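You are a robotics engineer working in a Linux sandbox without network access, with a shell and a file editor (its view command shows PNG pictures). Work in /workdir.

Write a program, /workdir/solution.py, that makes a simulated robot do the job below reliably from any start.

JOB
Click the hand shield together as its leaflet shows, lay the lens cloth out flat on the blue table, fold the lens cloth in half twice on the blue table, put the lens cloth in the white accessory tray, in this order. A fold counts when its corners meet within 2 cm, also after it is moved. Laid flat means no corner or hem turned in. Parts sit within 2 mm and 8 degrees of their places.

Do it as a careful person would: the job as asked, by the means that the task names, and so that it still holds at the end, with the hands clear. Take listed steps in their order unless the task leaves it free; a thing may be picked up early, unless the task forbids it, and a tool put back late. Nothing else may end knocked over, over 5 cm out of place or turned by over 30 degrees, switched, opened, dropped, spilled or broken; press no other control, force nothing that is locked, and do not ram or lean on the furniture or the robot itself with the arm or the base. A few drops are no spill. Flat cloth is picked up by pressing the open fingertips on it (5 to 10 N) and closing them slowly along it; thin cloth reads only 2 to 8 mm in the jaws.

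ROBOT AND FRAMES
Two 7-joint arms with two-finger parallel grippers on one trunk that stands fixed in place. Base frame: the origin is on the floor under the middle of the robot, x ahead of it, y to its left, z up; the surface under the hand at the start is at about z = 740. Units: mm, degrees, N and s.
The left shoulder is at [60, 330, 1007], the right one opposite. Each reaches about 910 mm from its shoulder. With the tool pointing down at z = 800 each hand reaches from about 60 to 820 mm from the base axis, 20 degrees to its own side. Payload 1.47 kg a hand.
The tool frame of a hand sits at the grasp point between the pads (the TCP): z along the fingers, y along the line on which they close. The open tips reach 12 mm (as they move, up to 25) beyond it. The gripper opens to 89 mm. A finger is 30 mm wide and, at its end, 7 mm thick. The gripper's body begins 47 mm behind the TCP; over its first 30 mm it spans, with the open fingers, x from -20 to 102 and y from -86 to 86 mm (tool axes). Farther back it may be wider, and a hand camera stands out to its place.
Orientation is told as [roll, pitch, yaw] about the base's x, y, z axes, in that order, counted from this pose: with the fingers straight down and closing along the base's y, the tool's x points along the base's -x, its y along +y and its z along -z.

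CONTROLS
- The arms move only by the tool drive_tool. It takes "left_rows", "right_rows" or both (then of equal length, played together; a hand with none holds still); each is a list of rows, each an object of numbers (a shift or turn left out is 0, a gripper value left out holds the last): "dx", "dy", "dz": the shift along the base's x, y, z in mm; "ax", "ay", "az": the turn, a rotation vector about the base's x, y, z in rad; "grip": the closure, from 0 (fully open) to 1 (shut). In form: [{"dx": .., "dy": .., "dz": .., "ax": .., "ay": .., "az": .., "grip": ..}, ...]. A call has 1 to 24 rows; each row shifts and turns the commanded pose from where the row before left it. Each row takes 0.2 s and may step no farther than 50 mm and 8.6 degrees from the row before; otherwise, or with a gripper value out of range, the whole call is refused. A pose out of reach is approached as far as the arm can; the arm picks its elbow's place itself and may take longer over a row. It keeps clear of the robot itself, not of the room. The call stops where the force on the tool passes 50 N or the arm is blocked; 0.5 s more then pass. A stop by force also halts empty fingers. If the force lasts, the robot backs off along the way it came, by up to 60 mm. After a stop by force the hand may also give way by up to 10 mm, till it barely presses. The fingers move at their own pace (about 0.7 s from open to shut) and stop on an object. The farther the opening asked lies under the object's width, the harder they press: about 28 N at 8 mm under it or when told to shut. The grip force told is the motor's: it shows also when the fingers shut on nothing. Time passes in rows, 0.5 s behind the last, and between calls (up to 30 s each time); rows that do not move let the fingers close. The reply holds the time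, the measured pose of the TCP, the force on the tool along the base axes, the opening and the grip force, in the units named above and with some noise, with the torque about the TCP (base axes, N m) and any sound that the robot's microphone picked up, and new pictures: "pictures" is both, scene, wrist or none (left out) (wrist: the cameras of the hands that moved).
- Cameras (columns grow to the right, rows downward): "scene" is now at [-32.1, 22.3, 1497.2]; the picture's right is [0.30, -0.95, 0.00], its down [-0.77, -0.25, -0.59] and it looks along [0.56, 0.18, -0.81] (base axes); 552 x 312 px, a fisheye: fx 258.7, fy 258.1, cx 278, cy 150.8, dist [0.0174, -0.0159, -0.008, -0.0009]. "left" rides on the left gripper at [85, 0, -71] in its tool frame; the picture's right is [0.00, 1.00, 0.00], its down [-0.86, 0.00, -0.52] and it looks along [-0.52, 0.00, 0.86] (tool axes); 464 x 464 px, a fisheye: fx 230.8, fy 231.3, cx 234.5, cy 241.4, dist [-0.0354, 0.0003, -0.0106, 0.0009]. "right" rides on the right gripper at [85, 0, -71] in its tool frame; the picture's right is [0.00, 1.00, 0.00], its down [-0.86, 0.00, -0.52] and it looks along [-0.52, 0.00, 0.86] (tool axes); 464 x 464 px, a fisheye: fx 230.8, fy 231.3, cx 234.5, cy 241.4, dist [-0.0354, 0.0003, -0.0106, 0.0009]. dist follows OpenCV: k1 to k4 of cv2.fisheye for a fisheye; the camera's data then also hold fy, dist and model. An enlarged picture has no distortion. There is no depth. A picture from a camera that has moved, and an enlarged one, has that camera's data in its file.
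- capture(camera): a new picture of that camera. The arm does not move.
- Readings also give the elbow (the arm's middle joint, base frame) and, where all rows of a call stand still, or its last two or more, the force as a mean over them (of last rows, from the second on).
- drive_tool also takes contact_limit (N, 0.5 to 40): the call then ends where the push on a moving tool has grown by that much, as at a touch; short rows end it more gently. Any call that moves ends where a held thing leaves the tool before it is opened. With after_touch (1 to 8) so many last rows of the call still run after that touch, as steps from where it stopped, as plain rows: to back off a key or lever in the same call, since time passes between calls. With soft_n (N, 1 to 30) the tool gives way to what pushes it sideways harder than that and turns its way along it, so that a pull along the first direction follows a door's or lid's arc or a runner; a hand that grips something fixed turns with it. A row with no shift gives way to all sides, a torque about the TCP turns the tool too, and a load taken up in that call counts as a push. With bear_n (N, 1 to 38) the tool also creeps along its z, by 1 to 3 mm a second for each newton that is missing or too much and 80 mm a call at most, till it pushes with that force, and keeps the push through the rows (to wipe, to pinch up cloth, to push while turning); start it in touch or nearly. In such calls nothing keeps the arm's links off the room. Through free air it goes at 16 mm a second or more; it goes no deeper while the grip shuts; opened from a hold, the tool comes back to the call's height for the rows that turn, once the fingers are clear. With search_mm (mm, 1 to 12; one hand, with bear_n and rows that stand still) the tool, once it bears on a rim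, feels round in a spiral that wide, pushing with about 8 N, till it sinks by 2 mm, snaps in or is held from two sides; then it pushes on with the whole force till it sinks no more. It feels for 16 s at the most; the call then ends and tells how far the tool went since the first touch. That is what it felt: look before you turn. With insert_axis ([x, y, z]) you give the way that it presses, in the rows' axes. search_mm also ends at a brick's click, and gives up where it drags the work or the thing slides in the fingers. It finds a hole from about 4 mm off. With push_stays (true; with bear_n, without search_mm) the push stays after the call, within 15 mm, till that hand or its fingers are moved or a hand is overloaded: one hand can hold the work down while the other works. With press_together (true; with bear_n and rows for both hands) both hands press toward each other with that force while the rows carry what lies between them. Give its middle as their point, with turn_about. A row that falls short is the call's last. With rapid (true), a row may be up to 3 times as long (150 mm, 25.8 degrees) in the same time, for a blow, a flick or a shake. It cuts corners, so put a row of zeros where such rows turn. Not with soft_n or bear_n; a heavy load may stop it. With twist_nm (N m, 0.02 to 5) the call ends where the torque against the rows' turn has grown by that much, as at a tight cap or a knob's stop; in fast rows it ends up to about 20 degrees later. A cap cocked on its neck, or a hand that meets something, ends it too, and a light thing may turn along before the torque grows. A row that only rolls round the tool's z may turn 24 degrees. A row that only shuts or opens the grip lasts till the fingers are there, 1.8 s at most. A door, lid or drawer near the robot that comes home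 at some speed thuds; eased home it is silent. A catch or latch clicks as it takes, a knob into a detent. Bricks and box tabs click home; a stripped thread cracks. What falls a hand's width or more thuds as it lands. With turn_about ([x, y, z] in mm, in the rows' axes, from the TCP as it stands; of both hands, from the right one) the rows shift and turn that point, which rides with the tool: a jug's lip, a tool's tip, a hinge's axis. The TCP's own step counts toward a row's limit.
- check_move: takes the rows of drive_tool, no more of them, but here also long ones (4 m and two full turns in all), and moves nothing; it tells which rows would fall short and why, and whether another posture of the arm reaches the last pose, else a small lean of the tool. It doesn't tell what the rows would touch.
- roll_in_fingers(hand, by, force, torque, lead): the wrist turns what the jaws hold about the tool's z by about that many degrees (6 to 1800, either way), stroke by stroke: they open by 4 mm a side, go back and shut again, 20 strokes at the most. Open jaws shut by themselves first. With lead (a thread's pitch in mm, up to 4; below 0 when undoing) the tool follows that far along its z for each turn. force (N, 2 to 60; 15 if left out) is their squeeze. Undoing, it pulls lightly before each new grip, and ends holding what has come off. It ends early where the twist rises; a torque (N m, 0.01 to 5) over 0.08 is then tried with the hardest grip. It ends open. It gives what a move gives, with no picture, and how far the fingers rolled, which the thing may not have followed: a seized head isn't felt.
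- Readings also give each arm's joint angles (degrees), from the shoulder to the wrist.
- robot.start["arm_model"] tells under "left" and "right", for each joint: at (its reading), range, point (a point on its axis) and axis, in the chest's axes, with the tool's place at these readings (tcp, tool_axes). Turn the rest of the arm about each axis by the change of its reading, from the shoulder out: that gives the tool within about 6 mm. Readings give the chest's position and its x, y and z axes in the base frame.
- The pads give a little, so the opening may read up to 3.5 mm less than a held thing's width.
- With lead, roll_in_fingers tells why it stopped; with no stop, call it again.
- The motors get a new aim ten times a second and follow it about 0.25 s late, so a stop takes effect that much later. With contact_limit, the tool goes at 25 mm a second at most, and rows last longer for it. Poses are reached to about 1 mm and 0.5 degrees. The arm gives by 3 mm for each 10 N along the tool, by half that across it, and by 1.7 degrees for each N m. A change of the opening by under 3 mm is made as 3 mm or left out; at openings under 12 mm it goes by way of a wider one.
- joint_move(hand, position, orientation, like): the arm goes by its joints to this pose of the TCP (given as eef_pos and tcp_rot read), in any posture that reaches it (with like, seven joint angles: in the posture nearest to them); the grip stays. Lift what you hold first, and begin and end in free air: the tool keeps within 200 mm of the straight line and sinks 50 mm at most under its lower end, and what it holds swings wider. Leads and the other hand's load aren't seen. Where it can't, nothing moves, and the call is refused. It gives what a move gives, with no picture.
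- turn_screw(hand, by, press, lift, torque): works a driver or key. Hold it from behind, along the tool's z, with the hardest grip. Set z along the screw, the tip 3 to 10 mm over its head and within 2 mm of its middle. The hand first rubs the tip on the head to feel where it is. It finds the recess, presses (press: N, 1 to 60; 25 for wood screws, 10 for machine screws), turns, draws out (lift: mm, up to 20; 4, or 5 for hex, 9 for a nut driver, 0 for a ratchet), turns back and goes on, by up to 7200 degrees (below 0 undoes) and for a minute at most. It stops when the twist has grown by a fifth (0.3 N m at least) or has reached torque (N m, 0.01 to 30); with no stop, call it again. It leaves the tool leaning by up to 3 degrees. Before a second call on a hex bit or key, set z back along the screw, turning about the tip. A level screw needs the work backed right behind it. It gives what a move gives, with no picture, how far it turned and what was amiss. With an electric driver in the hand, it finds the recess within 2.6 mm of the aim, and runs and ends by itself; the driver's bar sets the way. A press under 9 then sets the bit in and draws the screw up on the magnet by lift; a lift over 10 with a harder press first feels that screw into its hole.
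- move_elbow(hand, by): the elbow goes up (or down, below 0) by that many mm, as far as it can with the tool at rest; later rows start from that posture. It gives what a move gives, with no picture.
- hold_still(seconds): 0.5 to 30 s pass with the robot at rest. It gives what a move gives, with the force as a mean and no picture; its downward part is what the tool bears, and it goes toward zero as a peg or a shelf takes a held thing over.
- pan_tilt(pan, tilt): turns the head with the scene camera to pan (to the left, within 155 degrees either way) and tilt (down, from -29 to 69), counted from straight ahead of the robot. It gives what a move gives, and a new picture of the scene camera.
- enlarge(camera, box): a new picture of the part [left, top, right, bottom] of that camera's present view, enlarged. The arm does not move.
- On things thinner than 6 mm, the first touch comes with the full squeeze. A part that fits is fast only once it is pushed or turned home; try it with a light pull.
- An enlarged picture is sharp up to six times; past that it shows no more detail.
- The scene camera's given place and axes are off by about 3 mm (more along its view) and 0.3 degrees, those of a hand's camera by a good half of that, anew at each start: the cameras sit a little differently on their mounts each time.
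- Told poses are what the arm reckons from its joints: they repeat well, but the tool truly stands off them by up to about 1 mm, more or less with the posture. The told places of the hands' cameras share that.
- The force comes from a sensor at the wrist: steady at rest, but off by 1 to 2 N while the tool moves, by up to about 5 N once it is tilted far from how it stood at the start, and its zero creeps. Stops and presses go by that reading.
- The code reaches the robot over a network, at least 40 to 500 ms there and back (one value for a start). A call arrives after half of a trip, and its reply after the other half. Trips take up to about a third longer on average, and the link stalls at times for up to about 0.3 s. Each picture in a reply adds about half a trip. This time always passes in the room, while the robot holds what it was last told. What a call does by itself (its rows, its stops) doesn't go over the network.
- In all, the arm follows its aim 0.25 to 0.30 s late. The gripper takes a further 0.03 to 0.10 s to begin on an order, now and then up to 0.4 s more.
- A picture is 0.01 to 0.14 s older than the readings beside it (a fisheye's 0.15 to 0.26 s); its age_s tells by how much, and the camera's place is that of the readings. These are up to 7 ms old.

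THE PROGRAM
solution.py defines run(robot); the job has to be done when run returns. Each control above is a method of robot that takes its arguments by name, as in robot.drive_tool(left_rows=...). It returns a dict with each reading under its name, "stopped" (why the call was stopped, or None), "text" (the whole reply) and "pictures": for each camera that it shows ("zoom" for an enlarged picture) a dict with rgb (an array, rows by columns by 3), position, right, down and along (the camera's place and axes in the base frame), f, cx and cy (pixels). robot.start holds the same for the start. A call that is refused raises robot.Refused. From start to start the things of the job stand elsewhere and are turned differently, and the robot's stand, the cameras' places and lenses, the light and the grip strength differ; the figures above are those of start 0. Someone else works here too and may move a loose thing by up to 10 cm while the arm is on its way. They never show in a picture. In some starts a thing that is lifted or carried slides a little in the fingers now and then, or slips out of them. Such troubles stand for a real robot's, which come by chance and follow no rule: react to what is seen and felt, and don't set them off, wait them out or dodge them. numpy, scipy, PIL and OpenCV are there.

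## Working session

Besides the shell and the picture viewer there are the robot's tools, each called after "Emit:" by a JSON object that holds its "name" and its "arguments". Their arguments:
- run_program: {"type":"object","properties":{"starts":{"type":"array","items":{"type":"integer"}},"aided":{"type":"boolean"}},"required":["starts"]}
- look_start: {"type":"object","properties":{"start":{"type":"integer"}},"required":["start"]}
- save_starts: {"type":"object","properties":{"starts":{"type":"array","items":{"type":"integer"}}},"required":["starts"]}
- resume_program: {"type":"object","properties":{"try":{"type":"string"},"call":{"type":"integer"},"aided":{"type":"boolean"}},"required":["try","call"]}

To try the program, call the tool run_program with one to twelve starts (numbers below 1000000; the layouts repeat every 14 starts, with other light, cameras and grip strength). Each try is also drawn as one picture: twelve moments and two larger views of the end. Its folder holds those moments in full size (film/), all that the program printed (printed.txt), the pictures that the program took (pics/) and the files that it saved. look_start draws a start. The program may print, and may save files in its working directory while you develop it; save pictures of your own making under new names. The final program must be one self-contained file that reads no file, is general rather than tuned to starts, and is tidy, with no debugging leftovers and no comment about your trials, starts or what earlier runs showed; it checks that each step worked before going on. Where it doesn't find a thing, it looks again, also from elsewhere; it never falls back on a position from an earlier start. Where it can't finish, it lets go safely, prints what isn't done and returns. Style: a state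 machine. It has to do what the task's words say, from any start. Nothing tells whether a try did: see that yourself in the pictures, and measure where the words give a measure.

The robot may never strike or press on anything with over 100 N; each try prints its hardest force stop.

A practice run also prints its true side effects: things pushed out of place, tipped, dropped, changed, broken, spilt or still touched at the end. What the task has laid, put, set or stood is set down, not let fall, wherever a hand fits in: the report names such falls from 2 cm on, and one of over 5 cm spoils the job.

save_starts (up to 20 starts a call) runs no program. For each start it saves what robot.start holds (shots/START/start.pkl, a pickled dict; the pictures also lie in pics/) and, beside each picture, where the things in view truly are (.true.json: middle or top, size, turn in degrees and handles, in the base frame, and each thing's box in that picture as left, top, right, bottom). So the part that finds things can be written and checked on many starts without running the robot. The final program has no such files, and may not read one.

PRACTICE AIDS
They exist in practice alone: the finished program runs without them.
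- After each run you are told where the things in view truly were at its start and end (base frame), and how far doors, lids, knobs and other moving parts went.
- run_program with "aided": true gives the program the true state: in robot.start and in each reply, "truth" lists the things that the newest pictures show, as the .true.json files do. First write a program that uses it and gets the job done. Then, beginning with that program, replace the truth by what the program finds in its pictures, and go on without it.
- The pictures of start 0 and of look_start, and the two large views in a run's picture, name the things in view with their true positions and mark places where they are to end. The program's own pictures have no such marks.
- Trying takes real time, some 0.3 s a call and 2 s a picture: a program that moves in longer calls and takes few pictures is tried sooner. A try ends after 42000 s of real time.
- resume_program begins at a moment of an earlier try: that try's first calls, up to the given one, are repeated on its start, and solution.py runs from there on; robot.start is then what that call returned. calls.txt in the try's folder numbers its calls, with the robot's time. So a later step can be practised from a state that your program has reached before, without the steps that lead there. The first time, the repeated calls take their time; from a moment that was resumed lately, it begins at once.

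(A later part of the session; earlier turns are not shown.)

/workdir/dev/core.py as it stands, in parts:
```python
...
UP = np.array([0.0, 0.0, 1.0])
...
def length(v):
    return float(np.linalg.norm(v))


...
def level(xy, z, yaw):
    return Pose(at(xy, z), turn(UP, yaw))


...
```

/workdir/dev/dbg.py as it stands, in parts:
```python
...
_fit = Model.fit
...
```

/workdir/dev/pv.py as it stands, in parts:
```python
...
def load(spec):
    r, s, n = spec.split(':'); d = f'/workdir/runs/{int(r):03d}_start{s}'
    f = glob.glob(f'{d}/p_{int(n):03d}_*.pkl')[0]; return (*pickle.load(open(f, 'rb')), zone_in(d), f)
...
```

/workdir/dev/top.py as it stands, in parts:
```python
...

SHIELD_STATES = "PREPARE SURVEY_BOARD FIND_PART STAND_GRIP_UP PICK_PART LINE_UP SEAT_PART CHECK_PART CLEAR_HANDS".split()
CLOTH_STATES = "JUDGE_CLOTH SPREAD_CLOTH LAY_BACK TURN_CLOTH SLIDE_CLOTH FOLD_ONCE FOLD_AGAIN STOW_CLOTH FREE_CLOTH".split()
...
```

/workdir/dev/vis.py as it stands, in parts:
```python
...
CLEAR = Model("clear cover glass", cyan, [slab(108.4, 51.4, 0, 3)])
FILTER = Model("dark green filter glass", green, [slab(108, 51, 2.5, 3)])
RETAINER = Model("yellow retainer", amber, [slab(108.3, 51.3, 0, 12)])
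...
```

View /workdir/pics/m.png

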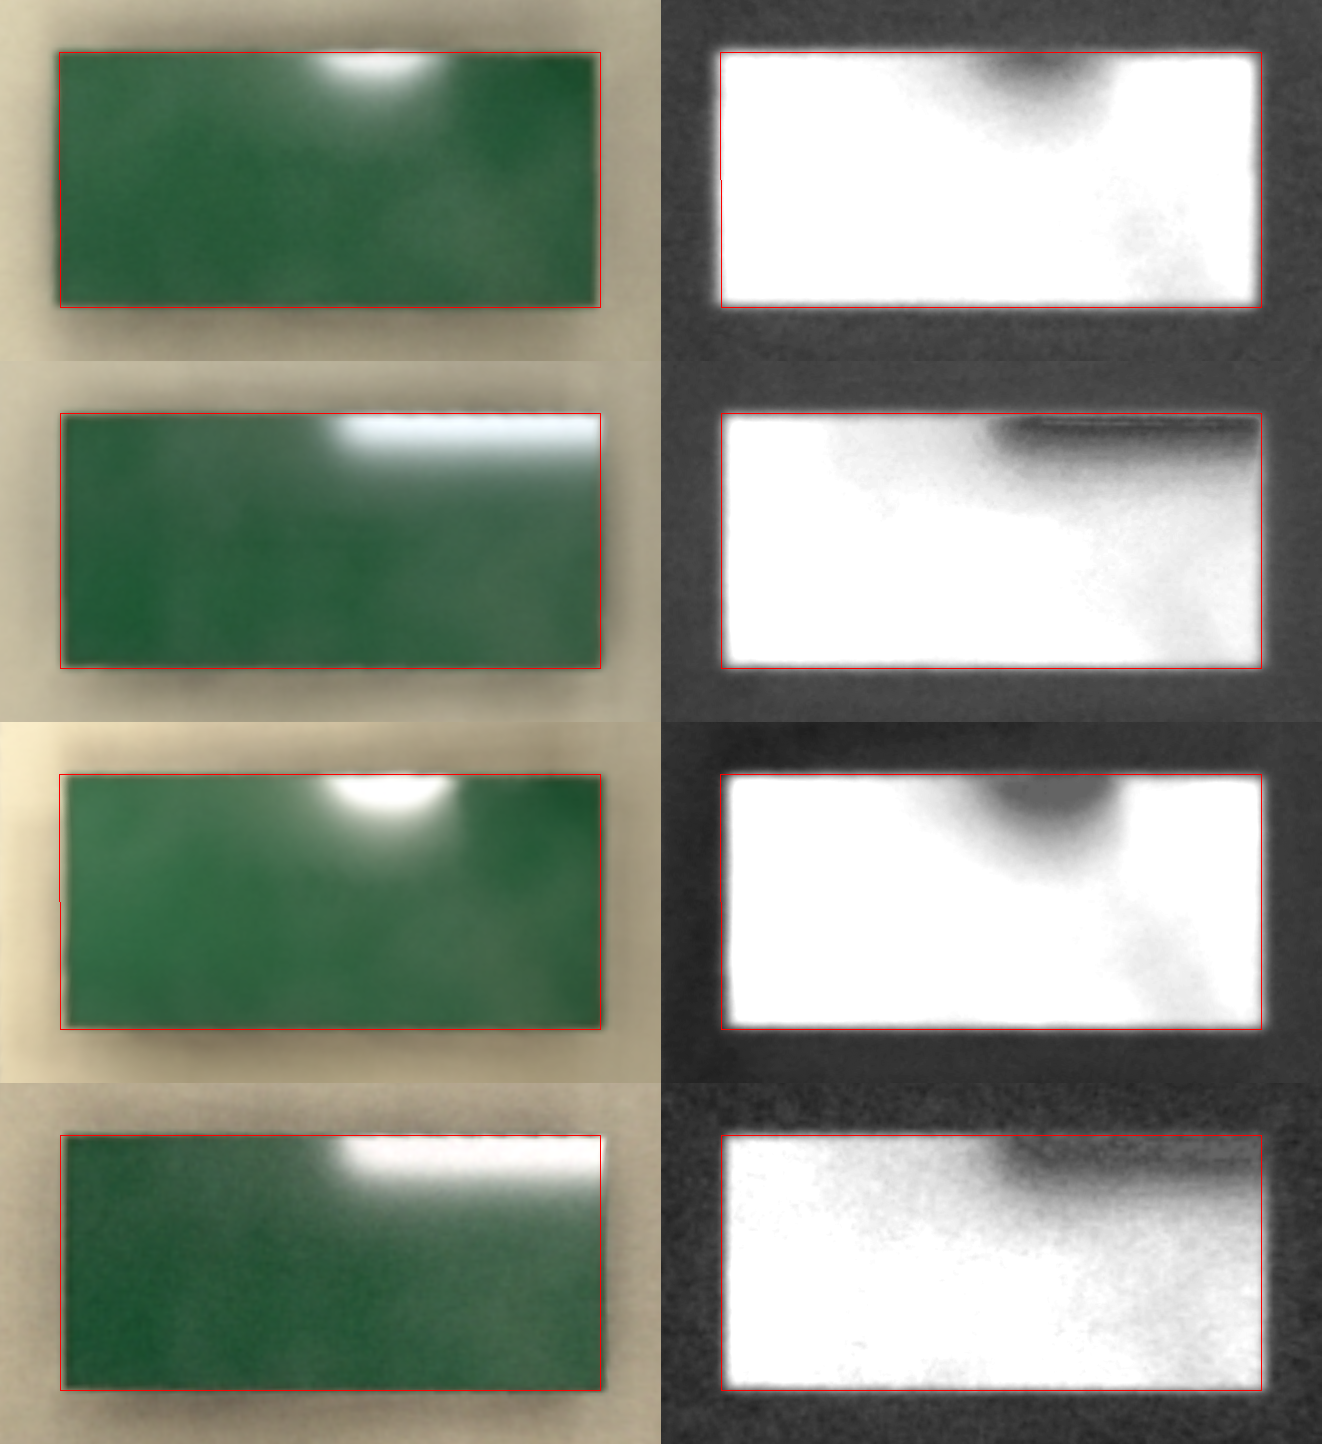

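```bash
cd /workdir/dev; cat > v50.py <<'E'
from pv import *
for d in sorted(glob.glob('/workdir/runs/041_start*')):
    for f in sorted(glob.glob(d+'/p_*_find.pkl'))[:7]:
        pic,pos,axes,op,T=pickle.load(open(f,'rb'))
        if pic['position'][2]>1000: continue
        t=min((t for t in T if 'glass' in t['name'] or 'grip' in t['name']),key=lambda t:length(np.array(t['centre'][:2])-pic['position'][:2]))
        if 'grip' in t['name'] or length(np.array(t['centre'][:2])-pic['position'][:2])>15: continue
        m=FILTER if 'green' in t['name'] else CLEAR if 'cover' in t['name'] else RETAINER
        c=np.array(t['centre'],float); g=level(c,c[2]-m.size[2]/2,t['yaw'])
        p0,s0=S._fit(m,pic,g,(0,1,5),(7,3,1.5)); p,s=S._fit(m,pic,p0,range(6),(4,3,2,1.5))
        print(d[-3:],f[-12:-9],m.name[:8],'true z',c[2],'tilt',t['tilt'],'| level share %.2f loose dz %.1f tilt %.1f share %.2f'%(s0,p(m.size*UP/2)[2]-c[2],p.tilt,s))
E
python3 v50.py | sort -k3,3 -s
```

```text
136 003 clear co true z 759.0 tilt 0 | level share 0.52 loose dz 3.0 tilt 0.2 share 1.00
136 019 clear co true z 759.0 tilt 0 | level share 0.51 loose dz 2.8 tilt 0.1 share 1.00
137 003 clear co true z 759.0 tilt 0 | level share 0.96 loose dz 1.7 tilt 0.5 share 1.00
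138 003 clear co true z 759.0 tilt 0 | level share 0.52 loose dz 2.7 tilt 0.4 share 1.00
139 003 clear co true z 759.0 tilt 0 | level share 0.85 loose dz 2.1 tilt 0.2 share 1.00
139 011 clear co true z 759.0 tilt 0 | level share 0.85 loose dz 1.9 tilt 0.5 share 1.00
139 014 clear co true z 764.0 tilt 0 | level share 0.65 loose dz 2.1 tilt 0.3 share 1.00
140 003 clear co true z 759.0 tilt 0 | level share 0.54 loose dz 2.5 tilt 0.5 share 1.00
140 011 clear co true z 759.0 tilt 0 | level share 0.81 loose dz 2.2 tilt 0.2 share 1.00
140 014 clear co true z 770.0 tilt 21 | level share 0.49 loose dz 2.0 tilt 20.6 share 1.00
141 003 clear co true z 759.0 tilt 0 | level share 1.00 loose dz 1.4 tilt 0.9 share 1.00
141 011 clear co true z 759.0 tilt 0 | level share 0.96 loose dz 1.5 tilt 0.3 share 1.00
142 003 clear co true z 759.0 tilt 0 | level share 1.00 loose dz 1.4 tilt 0.6 share 1.00
142 011 clear co true z 759.0 tilt 0 | level share 0.89 loose dz 1.7 tilt 0.3 share 1.00
143 003 clear co true z 759.0 tilt 0 | level share 0.97 loose dz 1.6 tilt 0.7 share 1.00
143 019 clear co true z 759.0 tilt 0 | level share 0.97 loose dz 1.8 tilt 0.3 share 1.00
144 003 clear co true z 759.0 tilt 0 | level share 0.54 loose dz 2.7 tilt 0.6 share 1.00
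144 015 clear co true z 759.0 tilt 0 | level share 0.67 loose dz 2.5 tilt 0.9 share 1.00
145 003 clear co true z 759.0 tilt 0 | level share 0.79 loose dz 2.3 tilt 0.8 share 1.00
145 011 clear co true z 759.0 tilt 0 | level share 0.85 loose dz 2.0 tilt 0.2 share 1.00
145 014 clear co true z 763.0 tilt 9 | level share 0.74 loose dz 1.9 tilt 9.9 share 1.00
146 003 clear co true z 759.0 tilt 0 | level share 0.54 loose dz 2.8 tilt 0.5 share 1.00
146 011 clear co true z 759.0 tilt 0 | level share 0.62 loose dz 2.3 tilt 0.3 share 1.00
146 015 clear co true z 775.0 tilt 3 | level share 0.59 loose dz 3.3 tilt 3.3 share 0.92
147 004 clear co true z 759.0 tilt 0 | level share 0.90 loose dz 1.7 tilt 0.6 share 1.00
147 012 clear co true z 759.0 tilt 0 | level share 0.92 loose dz 1.5 tilt 0.2 share 1.00
136 007 dark gre true z 759.0 tilt 0 | level share 0.96 loose dz -0.5 tilt 0.4 share 0.96
136 011 dark gre true z 759.0 tilt 0 | level share 0.98 loose dz -0.5 tilt 0.7 share 0.98
136 015 dark gre true z 759.0 tilt 0 | level share 0.96 loose dz -0.9 tilt 1.0 share 0.96
137 007 dark gre true z 759.0 tilt 0 | level share 0.81 loose dz -0.2 tilt 1.4 share 0.81
137 010 dark gre true z 759.0 tilt 0 | level share 0.80 loose dz -0.1 tilt 1.5 share 0.81
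137 013 dark gre true z 764.0 tilt 0 | level share 1.00 loose dz 0.5 tilt 0.7 share 1.00
137 017 dark gre true z 764.0 tilt 0 | level share 1.00 loose dz 0.7 tilt 0.9 share 1.00
137 021 dark gre true z 764.0 tilt 0 | level share 1.00 loose dz 0.4 tilt 1.2 share 1.00
137 025 dark gre true z 764.0 tilt 0 | level share 1.00 loose dz 0.5 tilt 0.7 share 1.00
138 007 dark gre true z 759.0 tilt 0 | level share 0.95 loose dz -0.6 tilt 3.2 share 0.96
138 011 dark gre true z 759.0 tilt 0 | level share 0.91 loose dz -0.5 tilt 3.1 share 0.92
138 015 dark gre true z 759.0 tilt 0 | level share 0.98 loose dz -0.6 tilt 3.3 share 0.95
138 019 dark gre true z 759.0 tilt 0 | level share 0.96 loose dz -0.5 tilt 3.2 share 0.96
138 023 dark gre true z 759.0 tilt 0 | level share 0.96 loose dz -0.2 tilt 3.5 share 0.96
138 027 dark gre true z 759.0 tilt 0 | level share 0.89 loose dz -0.5 tilt 3.2 share 0.88
139 007 dark gre true z 759.0 tilt 0 | level share 0.81 loose dz -0.8 tilt 2.8 share 0.84
140 007 dark gre true z 759.0 tilt 0 | level share 0.92 loose dz 0.8 tilt 0.3 share 0.93
141 007 dark gre true z 759.0 tilt 0 | level share 0.85 loose dz -0.3 tilt 2.1 share 0.86
142 007 dark gre true z 759.0 tilt 0 | level share 0.84 loose dz -0.4 tilt 1.2 share 0.85
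143 007 dark gre true z 759.0 tilt 0 | level share 0.89 loose dz -1.6 tilt 0.5 share 0.92
143 011 dark gre true z 759.0 tilt 0 | level share 0.85 loose dz -1.6 tilt 0.5 share 0.92
143 015 dark gre true z 759.0 tilt 0 | level share 0.86 loose dz -1.5 tilt 0.7 share 0.94
144 007 dark gre true z 759.0 tilt 0 | level share 0.83 loose dz 0.4 tilt 2.8 share 0.87
144 011 dark gre true z 759.0 tilt 0 | level share 0.89 loose dz 0.0 tilt 1.9 share 0.90
145 007 dark gre true z 759.0 tilt 0 | level share 0.89 loose dz 0.5 tilt 2.6 share 0.92
146 007 dark gre true z 759.0 tilt 0 | level share 0.95 loose dz -0.4 tilt 0.5 share 0.94
147 008 dark gre true z 759.0 tilt 0 | level share 0.89 loose dz -0.1 tilt 2.8 share 0.89
136 023 yellow r true z 753.0 tilt 8 | level share 0.74 loose dz 1.5 tilt 8.1 share 1.00
139 018 yellow r true z 756.0 tilt 0 | level share 1.00 loose dz 0.7 tilt 0.6 share 1.00
140 018 yellow r true z 756.0 tilt 0 | level share 1.00 loose dz 0.7 tilt 0.1 share 1.00
141 015 yellow r true z 756.0 tilt 0 | level share 1.00 loose dz 0.3 tilt 0.8 share 1.00
142 015 yellow r true z 756.0 tilt 0 | level share 1.00 loose dz 0.8 tilt 1.0 share 1.00
143 023 yellow r true z 756.0 tilt 0 | level share 0.95 loose dz -0.3 tilt 1.3 share 0.97
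143 026 yellow r true z 765.0 tilt 13 | level share 0.76 loose dz 0.4 tilt 11.6 share 0.95
144 019 yellow r true z 753.0 tilt 7 | level share 0.84 loose dz 0.7 tilt 6.8 share 1.00
145 018 yellow r true z 756.0 tilt 0 | level share 0.99 loose dz -0.6 tilt 1.3 share 1.00
146 019 yellow r true z 756.0 tilt 0 | level share 0.98 loose dz -0.2 tilt 0.8 share 0.99
147 016 yellow r true z 756.0 tilt 0 | level share 1.00 loose dz 0.6 tilt 1.2 share 1.00
```

```bash
cd /workdir/runs; for s in 136 137 138 139 140 141 142 143 144 145 146 147; do echo "$s: $(grep -v '^t[0-9]' 041_start$s/log.txt | sed '/MAKE_ROOM/q' | grep -E '^(==|!!)' | sed -e 's/== //' -e 's/_PART//' -e 's/SURVEY_BOARD/SV/' -e 's/CLEAR_HANDS/CH/' | grep -B1 -E '^!!|MAKE' | grep -v '^--' | cut -c1-60 | tr '\n' ' ')"; done
```

```text
136: LINE_UP t61 !! the part has slid in the fingers LINE_UP t92 !! the part has slid in the fingers CHECK t307 MAKE_ROOM t314 
137: LINE_UP t53 !! stopped in row 2 (right hand): the held thing left the to LINE_UP t75 !! stopped in row 7 (right hand): the held thing left the to LINE_UP t97 !! the part has slid in the fingers LINE_UP t124 !! the part has slid in the fingers LINE_UP t150 !! the part has slid in the fingers LINE_UP t176 !! the part has slid in the fingers LINE_UP t202 !! the part has slid in the fingers LINE_UP t228 !! the part has slid in the fingers LINE_UP t256 !! the part has slid in the fingers 
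138: LINE_UP t66 !! the part has slid in the fingers LINE_UP t97 !! the part has slid in the fingers LINE_UP t128 !! the part has slid in the fingers LINE_UP t158 !! the part has slid in the fingers LINE_UP t191 !! the part has slid in the fingers PICK t322 !! the black grip is not in the fingers CHECK t383 MAKE_ROOM t390 
139: LINE_UP t100 !! stopped in row 8 (right hand): the held thing left the to FIND t182 !! the black grip is not in sight LINE_UP t239 !! the black grip does not go in LINE_UP t268 !! the black grip does not go in CHECK t318 MAKE_ROOM t325 
140: LINE_UP t78 !! stopped in row 4 (left hand): the held thing left the too PICK t232 !! the black grip is not in the fingers LINE_UP t270 !! the black grip does not go in LINE_UP t297 !! the black grip does not go in LINE_UP t323 !! the black grip does not go in CHECK t406 MAKE_ROOM t412 
141: CHECK t168 MAKE_ROOM t175 
142: LINE_UP t139 !! stopped in row 7 (left hand): the held thing left the too LINE_UP t175 !! the black grip does not go in CHECK t217 MAKE_ROOM t224 
143: LINE_UP t55 !! the part has slid in the fingers LINE_UP t83 !! the part has slid in the fingers LINE_UP t139 !! stopped in row 5 (left hand): the held thing left the too LINE_UP t163 !! stopped in row 12 (left hand): the held thing left the to SEAT t195 !! the yellow retainer does not snap in LINE_UP t206 !! the part has slid in the fingers SEAT t243 !! the yellow retainer jams PICK t266 !! the fingers came down on something CHECK t321 MAKE_ROOM t328 
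144: LINE_UP t61 !! the part has slid in the fingers CHECK t225 MAKE_ROOM t232 
145: LINE_UP t30 !! stopped in row 5 (right hand): the held thing left the to LINE_UP t88 !! stopped in row 7 (right hand): the held thing left the to CHECK t213 MAKE_ROOM t220 
146: LINE_UP t54 !! stopped in row 5 (left hand): the held thing left the too LINE_UP t77 !! the clear cover glass touched before the rim CH t83 !! stopped in row 1 (left hand): the held thing left the too CHECK t187 MAKE_ROOM t194 
147: CHECK t212 MAKE_ROOM t219 
```

```bash
cd /workdir/runs; awk '/== PICK_PART t2[2-9]|== PICK_PART t2[0-9][0-9]/{p=1} p' 041_start140/log.txt | sed -n '1,400p' | awk '/== LINE_UP t270/{p=1} /== CLEAR_HANDS t29|== LINE_UP t297/{p=0} p' | sed -e 's/cover\[[^ ]* //g' -e 's/green\[[^ ]* //' -e 's/leaflet.*//' -e 's/ J\[.*\]//' | cut -c1-200
```

```text
== LINE_UP t270
t270.5 l [381.1,162.1,845.4] [-0.3,0.0,-88.3] F[0.1,-0.1,-0.8] T[0.03,0.01,-0.01] w28.1/27.2  
t273.8 l [529.8,212.2,845.2] [-0.4,0.0,-179.1] F[0.0,-0.2,-0.5] T[0.03,-0.02,-0.01] w28.1/27.5  
  pic 033_size_up glass[594,209,774]y90t0 shield[493,212,817]y-89t0 shield[548,209,766]y-90t0 
    fit black grip [491.3 211.8 796.6] yaw 0.9 moved [-3.49 -0.14 -1.61] [0. 0. 0.] share 0.90
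t275.1 l [498.0,211.8,827.4] [-0.4,0.0,-179.1] F[0.1,-0.3,-0.7] T[0.04,0.01,0.0] w28.1/28.0  
t276.1 l [498.8,211.9,817.9] [-0.4,0.0,-179.1] F[0.3,-0.3,-0.3] T[0.05,0.03,0.0] w28.1/27.5  
t277.1 l [498.8,211.9,818.1] [-0.4,0.0,-179.1] F[0.4,-0.3,-0.1] T[0.05,0.04,0.0] w28.1/27.4  
  pic 034_line_up glass[594,209,774]y90t0 shield[461,211,790]y-89t0 shield[548,209,766]y-90t0 
    fit grip socket [494.3 208.7 754.4] yaw 0.8 moved [-0.58 -1.34  0.  ] [0. 0. 0.] share 0.82
    fit black grip [460.3 211.5 769.5] yaw 0.9 moved [-0.04  0.    0.  ] [0. 0. 0.] share 0.70
t279.7 l [492.8,217.7,814.1] [10.0,7.2,-178.4] F[0.2,-0.6,-0.7] T[0.09,0.0,0.0] w28.1/28.0  
t283.7 l [497.1,211.2,811.3] [-0.3,0.3,-179.3] F[-1.1,-3.2,4.6] T[-0.04,-0.05,-0.04] w28.1/28.2  
t286.1 l [495.3,211.2,810.9] [-0.4,0.2,-179.2] F[0.5,-1.5,3.0] T[0.0,0.03,-0.03] w28.1/27.9  
t288.5 l [494.6,211.9,811.7] [-0.5,0.3,-179.1] F[1.8,-0.4,4.3] T[0.1,-0.03,-0.02] w28.1/27.7  
t290.7 l [492.2,212.2,811.8] [-0.4,-0.1,-179.2] F[-0.7,0.5,4.4] T[0.02,0.2,-0.03] w28.1/28.0  
t292.9 l [493.6,212.6,811.7] [-0.3,0.0,-179.1] F[-0.5,0.2,3.7] T[-0.02,0.1,-0.02] w28.1/27.6  
t295.1 l [495.3,211.4,810.8] [-0.3,0.3,-179.2] F[1.0,-2.6,2.2] T[-0.03,-0.05,-0.06] w28.1/27.4  
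t297.3 l [494.5,212.0,811.2] [-0.4,0.3,-179.1] F[1.3,-1.1,3.8] T[0.06,-0.04,-0.06] w28.1/27.4  
!! the black grip does not go in
```

```bash
cd /workdir/runs; for s in 139 140 142 141 147 144 145 146 136; do echo "== $s"; grep -v '^t[0-9]' 041_start$s/log.txt | sed '/MAKE_ROOM/q' | grep -E -A6 'size_up' | grep -E 'fit black|fit grip|!!|size_up.*shield\[[0-9]+,-?[0-9]+,(78|79|80|81|82)' | sed -e 's/cover\[[^ ]* //g' -e 's/green\[[^ ]* //' -e 's/glass\[[^ ]* //' -e 's/leaflet.*//' | tail -22 | cut -c1-150; done
```

```text
== 139
  pic 029_size_up shield[542,57,822]y-90t2 shield[598,57,766]y-90t0 
    fit black grip [539.6  57.5 800.2] yaw -0.3 moved [-2.53  0.22  2.67] [0. 0. 0.] share 0.81
    fit grip socket [542.3  56.4 752.8] yaw -0.1 moved [-0.97 -0.46  0.  ] [0. 0. 0.] share 0.88
    fit black grip [508.2  57.2 767.7] yaw -0.2 moved [1.3 0.  0. ] [0. 0. 0.] share 0.87
!! the black grip does not go in
  pic 031_size_up shield[541,57,819]y-90t2 shield[598,57,766]y-90t0 
    fit black grip [538.8  57.3 799.4] yaw -0.2 moved [-1.71  0.34  1.67] [0. 0. 0.] share 0.82
    fit grip socket [542.5  56.6 752.8] yaw -0.1 moved [0.26 0.15 0.  ] [0. 0. 0.] share 0.94
    fit black grip [505.7  57.2 767.6] yaw -0.3 moved [-0.25  0.   -0.  ] [0. 0. 0.] share 0.59
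!! the black grip does not go in
  pic 033_size_up shield[541,57,820]y-90t2 shield[598,57,766]y-90t0 
    fit black grip [539.7  57.2 799.9] yaw -0.3 moved [-1.82  0.06  1.73] [0. 0. 0.] share 0.84
    fit grip socket [542.4  56.7 752.8] yaw -0.1 moved [-0.13  0.08  0.  ] [0. 0. 0.] share 0.90
    fit black grip [506.1  57.2 768.1] yaw -0.3 moved [-0.02  0.    0.  ] [0. 0. 0.] share 0.91
== 140
  pic 033_size_up shield[493,212,817]y-89t0 shield[548,209,766]y-90t0 
    fit black grip [491.3 211.8 796.6] yaw 0.9 moved [-3.49 -0.14 -1.61] [0. 0. 0.] share 0.90
    fit grip socket [494.3 208.7 754.4] yaw 0.8 moved [-0.58 -1.34  0.  ] [0. 0. 0.] share 0.82
    fit black grip [460.3 211.5 769.5] yaw 0.9 moved [-0.04  0.    0.  ] [0. 0. 0.] share 0.70
!! the black grip does not go in
  pic 035_size_up shield[492,211,818]y-89t0 shield[547,211,766]y-90t0 
    fit black grip [491.  211.4 796.7] yaw 0.9 moved [-3.45 -0.09 -1.55] [0. 0. 0.] share 1.00
    fit grip socket [493.3 210.6 754.4] yaw 0.8 moved [-0.93  1.96  0.  ] [0. 0. 0.] share 0.88
    fit black grip [459.6 210.3 769.4] yaw 0.9 moved [0.01 0.   0.  ] [0. 0. 0.] share 0.85
!! the black grip does not go in
  pic 037_size_up shield[491,213,817]y-89t0 shield[547,211,766]y-91t0 
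    fit black grip [489.9 212.9 796.5] yaw 1.2 moved [-3.49 -0.02 -1.54] [0. 0. 0.] share 0.99
    fit grip socket [493.2 211.1 754.4] yaw 0.8 moved [-0.16  0.53  0.  ] [0. 0. 0.] share 0.88
    fit black grip [458.2 212.3 769.3] yaw 1.2 moved [-0.02  0.   -0.  ] [0. 0. 0.] share 0.80
!! the black grip does not go in
  pic 043_size_up shield[493,213,818]y-90t0 shield[547,212,766]y-91t0 
    fit black grip [491.8 213.4 797.3] yaw -0.5 moved [-1.2   0.03 -0.72] [0. 0. 0.] share 0.82
    fit grip socket [493.2 212.4 754.4] yaw -0.9 moved [-0.45 -0.88  0.  ] [0. 0. 0.] share 0.88
    fit black grip [458.8 213.2 768.7] yaw -0.5 moved [-0.01  0.   -0.  ] [0. 0. 0.] share 0.83
== 142
  pic 025_size_up shield[494,211,822]y-90t2 shield[547,210,766]y-90t0 
    fit black grip [492.5 211.3 801.8] yaw -0.0 moved [-1.17  0.05  4.56] [0. 0. 0.] share 0.74
    fit grip socket [492.6 210.9 752.5] yaw -0.3 moved [-1.17 -0.84  0.  ] [0. 0. 0.] share 0.78
    fit black grip [459.2 211.7 766.8] yaw -0.0 moved [-0.01  0.    0.  ] [0. 0. 0.] share 0.85
!! the black grip does not go in
  pic 027_size_up shield[493,210,822]y-91t1 shield[547,210,766]y-90t0 
    fit black grip [490.9 210.6 802.2] yaw -0.4 moved [-1.25  0.14  4.43] [0. 0. 0.] share 0.80
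    fit grip socket [492.3 211.1 752.5] yaw -0.3 moved [-0.21  0.19  0.  ] [0. 0. 0.] share 0.96
    fit black grip [456.8 210.6 767.4] yaw -0.4 moved [-0.23  0.   -0.  ] [0. 0. 0.] share 0.87
== 141
  pic 021_size_up shield[548,56,818]y-89t0 shield[600,57,766]y-90t0 
    fit black grip [547.3  55.9 797.1] yaw 0.4 moved [-0.61  0.14 -1.05] [0. 0. 0.] share 0.79
    fit grip socket [546.2  56.2 753.4] yaw 0.3 moved [-0.3  -0.53  0.  ] [0. 0. 0.] share 0.88
    fit black grip [512.6  55.7 768.7] yaw 0.5 moved [-0.  0. -0.] [0. 0. 0.] share 0.89
== 147
  pic 022_size_up shield[543,7,819]y-90t0 shield[598,6,766]y-91t0 
    fit black grip [542.2   7.  797.8] yaw -0.7 moved [-1.53 -0.06 -0.96] [0. 0. 0.] share 0.88
    fit grip socket [543.6   6.3 752.8] yaw -0.6 moved [-0.92 -0.52  0.  ] [0. 0. 0.] share 0.94
    fit black grip [508.8   7.5 768.2] yaw -0.7 moved [-0.05  0.    0.  ] [0. 0. 0.] share 0.87
== 144
!! the part has slid in the fingers
  pic 025_size_up shield[545,58,817]y-91t0 shield[597,57,766]y-91t0 
    fit black grip [543.5  57.8 796.5] yaw -0.6 moved [-1.15 -0.17 -1.47] [0. 0. 0.] share 0.90
    fit grip socket [543.2  57.4 754.3] yaw -0.6 moved [-0.52 -0.27  0.  ] [0. 0. 0.] share 0.88
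    fit black grip [509.3  58.2 769.2] yaw -0.6 moved [-0.01  0.    0.  ] [0. 0. 0.] share 0.87
== 145
!! stopped in row 5 (right hand): the held thing left the tool; the commanded pose is now the measured one
  pic 024_size_up shield[546,59,818]y-91t0 shield[599,58,766]y-90t0 
    fit black grip [544.3  59.  797.6] yaw -0.7 moved [-1.71 -0.07 -0.28] [0. 0. 0.] share 0.93
    fit grip socket [544.9  58.  753.3] yaw -0.5 moved [-0.5  -0.48  0.  ] [0. 0. 0.] share 0.90
    fit black grip [511.   59.8 767.3] yaw -0.7 moved [-0.07  0.    0.  ] [0. 0. 0.] share 0.85
== 146
!! stopped in row 5 (left hand): the held thing left the tool; the commanded pose is now the measured one
!! the clear cover glass touched before the rim
!! stopped in row 1 (left hand): the held thing left the tool; the commanded pose is now the measured one
  pic 025_size_up shield[497,209,817]y-90t0 shield[550,209,766]y-90t0 
    fit black grip [497.1 208.7 796.4] yaw -0.2 moved [-1.42  0.07 -0.98] [0. 0. 0.] share 0.88
    fit grip socket [496.5 208.5 753.8] yaw -0.2 moved [-0.8  -0.41  0.  ] [0. 0. 0.] share 0.94
    fit black grip [462.7 208.8 769. ] yaw -0.2 moved [-0.05 -0.    0.  ] [0. 0. 0.] share 0.96
== 136
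!! the part has slid in the fingers
!! the part has slid in the fingers
  pic 033_size_up shield[491,209,823]y-91t1 shield[545,209,766]y-91t0 
    fit black grip [488.8 208.9 800.8] yaw -1.2 moved [-1.94 -0.14  2.97] [0. 0. 0.] share 0.79
    fit grip socket [490.3 209.5 753.6] yaw -1.0 moved [-1.14  0.19  0.  ] [0. 0. 0.] share 0.92
    fit black grip [456.  210.  768.3] yaw -1.2 moved [ 0.09 -0.    0.  ] [0. 0. 0.] share 0.91
```

```bash
cd /workdir/runs; grep -v '^t[0-9]' 041_start146/log.txt | sed -n '/LINE_UP t54/,/PICK_PART t1[0-2]/p' | grep -v -E 'fit red|locate|share 0.[0-4]' | sed -e 's/leaflet.*//' | cut -c1-200 | head -60; echo; grep -v '^t[0-9]' 041_start143/log.txt | sed -n '/LINE_UP t139/,/MAKE_ROOM/p' | grep -v -E 'fit red|locate|share 0.[0-4]' | sed -e 's/leaflet.*//' -e 's/shield.*//' | cut -c1-170 | head -75
```

```text
== LINE_UP t54
  pic 008_size_up cover[600,207,760]y-90t0 green[499,209,801]y-91t0 cover[480,12,759]y-90t0 glass[393,-8,756]y-116t0 shield[384,205,771]y0t0 shield[553,208,766]y-90t0 
    fit dark green filter glass [500.1 208.5 799.8] yaw -90.5 moved [-0.15  0.26  0.04] [-0.   0.2  0. ] share 0.99
!! stopped in row 5 (left hand): the held thing left the tool; the commanded pose is now the measured one
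== CLEAR_HANDS t59
== SURVEY_BOARD t62
  pic 009_survey cover[600,207,760]y-90t0 green[596,208,769]y-90t12 cover[480,12,759]y-90t0 glass[393,-8,756]y-116t0 shield[384,205,771]y0t0 shield[553,208,766]y-90t0
    fit window holder [600.4 207.2 753.3] yaw -90.5 moved [-0.22  0.18  0.  ] [0. 0. 0.] share 0.97
    fit grip socket [501.3 208.  753.3] yaw -0.5 moved [1.09 0.11 0.  ] [0. 0. 0.] share 0.88
  pic 010_measure cover[600,207,760]y-90t0 green[596,208,769]y-90t12 cover[480,12,759]y-90t0 glass[393,-8,756]y-116t0 shield[384,205,771]y0t0 shield[553,208,766]y-90t0 
    fit window holder [600.7 207.3 753.5] yaw -90.4 moved [-0.34  0.49  0.24] [0.  0.  0.1] share 1.00
== FIND_PART t68
  pic 011_find cover[600,207,760]y-90t0 green[596,208,769]y-90t12 cover[480,12,759]y-90t0 glass[393,-8,756]y-116t0 shield[384,205,771]y0t0 shield[553,208,766]y-90t0 
== PICK_PART t71
== LINE_UP t77
  pic 012_size_up cover[600,207,760]y-90t0 green[596,208,769]y-90t12 cover[499,209,802]y-90t1 glass[393,-8,756]y-116t0 shield[384,205,771]y0t0 shield[553,208,766]y-90t0 
    fit clear cover glass [500.5 208.4 801.4] yaw -90.1 moved [-0.37  0.32  1.62] [-0.  -0.1 -0. ] share 0.82
!! the clear cover glass touched before the rim
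== CLEAR_HANDS t83
!! stopped in row 1 (left hand): the held thing left the tool; the commanded pose is now the measured one
== CLEAR_HANDS t85
== SURVEY_BOARD t88
  pic 013_survey cover[600,207,760]y-90t0 green[597,208,769]y-90t12 cover[601,208,775]y-93t3 glass[393,-8,756]y-116t0 shield[384,205,771]y0t0 shield[553,208,766]y-90t0
    fit window holder [600.4 206.9 753.5] yaw -90.5 moved [-0.05  0.29  0.  ] [0. 0. 0.] share 0.62
    fit grip socket [501.4 208.1 753.5] yaw -0.5 moved [1.29 0.45 0.  ] [0. 0. 0.] share 0.88
  pic 014_measure cover[600,207,760]y-90t0 green[597,208,769]y-90t12 cover[601,208,775]y-93t3 glass[393,-8,756]y-116t0 shield[384,205,771]y0t0 shield[553,208,766]y-90t0 
    fit window holder [600.9 207.2 753.9] yaw -90.6 moved [-0.38  0.81  0.4 ] [ 0.   0.  -0.1] share 0.84
== FIND_PART t94
  pic 015_find cover[600,207,760]y-90t0 green[597,208,769]y-90t12 cover[601,208,775]y-93t3 glass[393,-8,756]y-116t0 shield[384,205,771]y0t0 shield[553,208,766]y-90t0 
== PICK_PART t96
== LINE_UP t103
  pic 016_size_up cover[600,207,760]y-90t0 green[598,207,769]y-90t12 cover[499,208,798]y-90t1 glass[393,-8,756]y-116t0 shield[384,205,771]y0t0 shield[553,208,766]y-90t0 
    fit clear cover glass [500.3 208.6 797. ] yaw -90.7 moved [-0.66  0.   -2.6 ] [-0.   2.1 -0. ] share 0.78
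  pic 017_line_up cover[600,207,760]y-90t0 green[598,207,769]y-90t12 cover[600,207,779]y-90t1 glass[393,-8,756]y-116t0 shield[384,205,771]y0t0 shield[553,208,766]y-90t0 
    fit window holder [600.6 207.4 753.9] yaw -90.6 moved [-0.17 -0.28  0.  ] [0. 0. 0.] share 0.94
    fit clear cover glass [600.5 207.4 777.8] yaw -90.7 moved [-0.24  0.    0.  ] [0. 0. 0.] share 0.57
== SEAT_PART t114
== CHECK_PART t116
  pic 018_measure cover[599,207,760]y-90t0 green[598,207,763]y-90t0 cover[598,207,766]y-91t0 glass[393,-8,756]y-116t0 shield[384,205,771]y0t0 shield[552,208,766]y-90t0 
    fit window holder [599.2 207.  753.8] yaw -90.3 moved [ 0.44 -1.42 -0.16] [0.  0.  0.3] share 1.00
== FIND_PART t118
  pic 019_find cover[599,207,760]y-90t0 green[598,207,763]y-90t0 cover[598,207,766]y-91t0 glass[393,-8,756]y-116t0 shield[384,205,771]y0t0 shield[552,208,766]y-90t0
== PICK_PART t121

== LINE_UP t139
  pic 020_size_up cover[598,207,760]y-90t0 green[598,207,763]y-90t0 cover[497,207,802]y-90t0 glass[374,-32,756]y-180t0 
    fit clear cover glass [496.6 207.8 801.7] yaw -90.5 moved [ 0.31 -0.09  0.77] [ 0.   0.7 -0. ] share 0.96
!! stopped in row 5 (left hand): the held thing left the tool; the commanded pose is now the measured one
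== CLEAR_HANDS t144
== SURVEY_BOARD t146
  pic 021_survey cover[598,207,760]y-90t0 green[598,207,763]y-90t0 cover[597,205,773]y-89t0 glass[374,-32,756]y-180t0 
    fit window holder [597.9 207.7 753.2] yaw -90.7 moved [0.33 2.51 0.  ] [0. 0. 0.] share 0.71
    fit grip socket [497.3 209.2 753.2] yaw -0.7 moved [ 1.85 -0.13  0.  ] [0. 0. 0.] share 1.00
  pic 022_measure cover[598,207,760]y-90t0 green[598,207,763]y-90t0 cover[597,205,773]y-89t0 glass[374,-32,756]y-180t0 
    fit window holder [597.4 207.1 753.6] yaw -90.4 moved [1.02 1.97 0.46] [0.  0.  0.3] share 0.97
== FIND_PART t153
  pic 023_find cover[598,207,760]y-90t0 green[598,207,763]y-90t0 cover[597,205,773]y-89t0 glass[374,-32,756]y-180t0 
== PICK_PART t157
== LINE_UP t163
!! stopped in row 12 (left hand): the held thing left the tool; the commanded pose is now the measured one
== CLEAR_HANDS t166
== SURVEY_BOARD t169
  pic 024_survey cover[598,206,760]y-90t0 green[598,207,763]y-90t0 cover[597,205,773]y-89t0 glass[484,186,765]y95t13 
    fit window holder [596.8 207.6 753.6] yaw -90.7 moved [0.52 1.23 0.  ] [0. 0. 0.] share 0.99
    fit grip socket [498.3 208.6 753.6] yaw -0.7 moved [ 2.71 -0.69  0.  ] [0. 0. 0.] share 0.71
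  pic 025_measure cover[598,206,760]y-90t0 green[598,207,763]y-90t0 cover[597,205,773]y-89t0 glass[484,186,765]y95t13 
    fit window holder [597.3 206.9 753.6] yaw -90.6 moved [1.26 1.74 0.  ] [0.  0.  0.1] share 0.97
== FIND_PART t176
  pic 026_find cover[598,206,760]y-90t0 green[598,207,763]y-90t0 cover[597,205,773]y-89t0 glass[484,186,765]y95t13 
== PICK_PART t179
== LINE_UP t184
  pic 027_size_up cover[598,206,760]y-90t0 green[598,207,763]y-90t0 cover[597,205,773]y-89t0 glass[497,208,806]y89t1 
    fit yellow retainer [496.4 208.4 799.5] yaw -90.7 moved [-0.56 -0.06  1.38] [ 0.  -0.1  0. ] share 0.90
  pic 028_line_up cover[598,206,760]y-90t0 green[598,207,763]y-90t0 cover[597,205,773]y-89t0 glass[597,206,783]y89t1 
    fit window holder [597.1 207.8 753.6] yaw -90.6 moved [-0.89 -0.16  0.  ] [0. 0. 0.] share 0.89
    fit yellow retainer [596.9 207.2 777.1] yaw -90.6 moved [0.19 0.   0.  ] [0. 0. 0.] share 1.00
== SEAT_PART t195
!! the yellow retainer does not snap in
== LINE_UP t206
  pic 029_size_up cover[596,207,760]y-90t0 green[596,208,763]y-90t0 cover[596,205,770]y-90t4 glass[497,208,810]y89t4 
    fit yellow retainer [496.2 207.7 802.3] yaw -90.9 moved [ 0.93 -0.21  5.13] [ 0. -6. -0.] share 0.68
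!! the part has slid in the fingers
== CLEAR_HANDS t209
== SURVEY_BOARD t216
  pic 030_survey cover[596,207,760]y-90t0 green[596,208,763]y-90t0 cover[596,205,770]y-90t4 glass[483,185,765]y94t13 
    fit window holder [593.8 208.1 753.6] yaw -90.3 moved [1.12 0.58 0.  ] [0. 0. 0.] share 0.86
    fit grip socket [493.4 209.2 753.6] yaw -0.3 moved [ 0.21 -0.49  0.  ] [0. 0. 0.] share 0.58
  pic 031_measure cover[596,207,760]y-90t0 green[596,208,763]y-90t0 cover[596,205,770]y-90t4 glass[483,185,765]y94t13 
    fit window holder [595.4 208.1 753.6] yaw -90.4 moved [1.12 2.13 0.  ] [ 0.   0.  -0.1] share 0.86
== FIND_PART t223
  pic 032_find cover[596,207,760]y-90t0 green[596,208,763]y-90t0 cover[596,205,770]y-90t4 glass[483,185,765]y94t13 
== PICK_PART t226
== LINE_UP t232
  pic 033_size_up cover[596,207,760]y-90t0 green[596,208,763]y-90t0 cover[596,205,770]y-90t4 glass[495,208,806]y90t2 
    fit yellow retainer [494.5 209.  800.1] yaw -90.0 moved [-1.28 -0.09  2.95] [ 0.  -1.6  0. ] share 0.91
  pic 034_line_up cover[596,207,760]y-90t0 green[596,208,763]y-90t0 cover[596,205,770]y-90t4 glass[596,206,780]y90t1 
    fit window holder [595.8 208.6 753.6] yaw -90.4 moved [-0.46  0.41  0.  ] [0. 0. 0.] share 0.87
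    fit yellow retainer [595.4 205.  779. ] yaw -90.1 moved [1.75 0.   0.  ] [0. 0. 0.] share 0.62
== SEAT_PART t243
!! the yellow retainer jams
== CLEAR_HANDS t245
== SURVEY_BOARD t247
  pic 035_survey cover[596,209,760]y-90t0 green[596,209,763]y-90t0 cover[595,210,766]y-90t0 glass[595,209,774]y90t0 
    fit window holder [595.1 213.9 753.6] yaw -90.1 moved [-3.62  1.83  0.  ] [0. 0. 0.] share 0.52
    fit grip socket [495.2 210.6 753.6] yaw -0.1 moved [1.92 0.09 0.  ] [0. 0. 0.] share 1.00
  pic 036_measure cover[596,209,760]y-90t0 green[596,209,763]y-90t0 cover[595,210,766]y-90t0 glass[595,209,774]y90t0 
    fit window holder [594.6 210.3 753.6] yaw -89.9 moved [-0.01  1.34  0.  ] [0.  0.  0.2] share 0.86
    fit yellow retainer [594.7 209.6 768.6] yaw -90.1 moved [0.69 0.06 0.  ] [ 0.   0.  -0.2] share 1.00
== FIND_PART t254
  pic 037_measure cover[596,209,760]y-90t0 green[596,209,763]y-90t0 cover[595,210,766]y-90t0 glass[595,209,774]y90t0 
    fit grip socket [494.6 210.1 753.6] yaw 0.1 moved [-0.09  0.24  0.  ] [0.  0.  0.3] share 1.00
  pic 038_find cover[596,209,760]y-90t0 green[596,209,763]y-90t0 cover[595,210,766]y-90t0 glass[595,209,774]y90t0 
== PICK_PART t266
!! the fingers came down on something
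== CLEAR_HANDS t271
== SURVEY_BOARD t273
  pic 039_survey cover[596,209,760]y-90t0 green[596,209,763]y-90t0 cover[595,210,766]y-90t0 glass[595,209,774]y90t0 
    fit window holder [587.8 210.7 753.6] yaw -90.1 moved [ 0.4  -4.71  0.  ] [0. 0. 0.] share 0.66
    fit grip socket [494.6 210.9 753.6] yaw -0.1 moved [ 2.05 -0.23  0.  ] [0. 0. 0.] share 1.00
```

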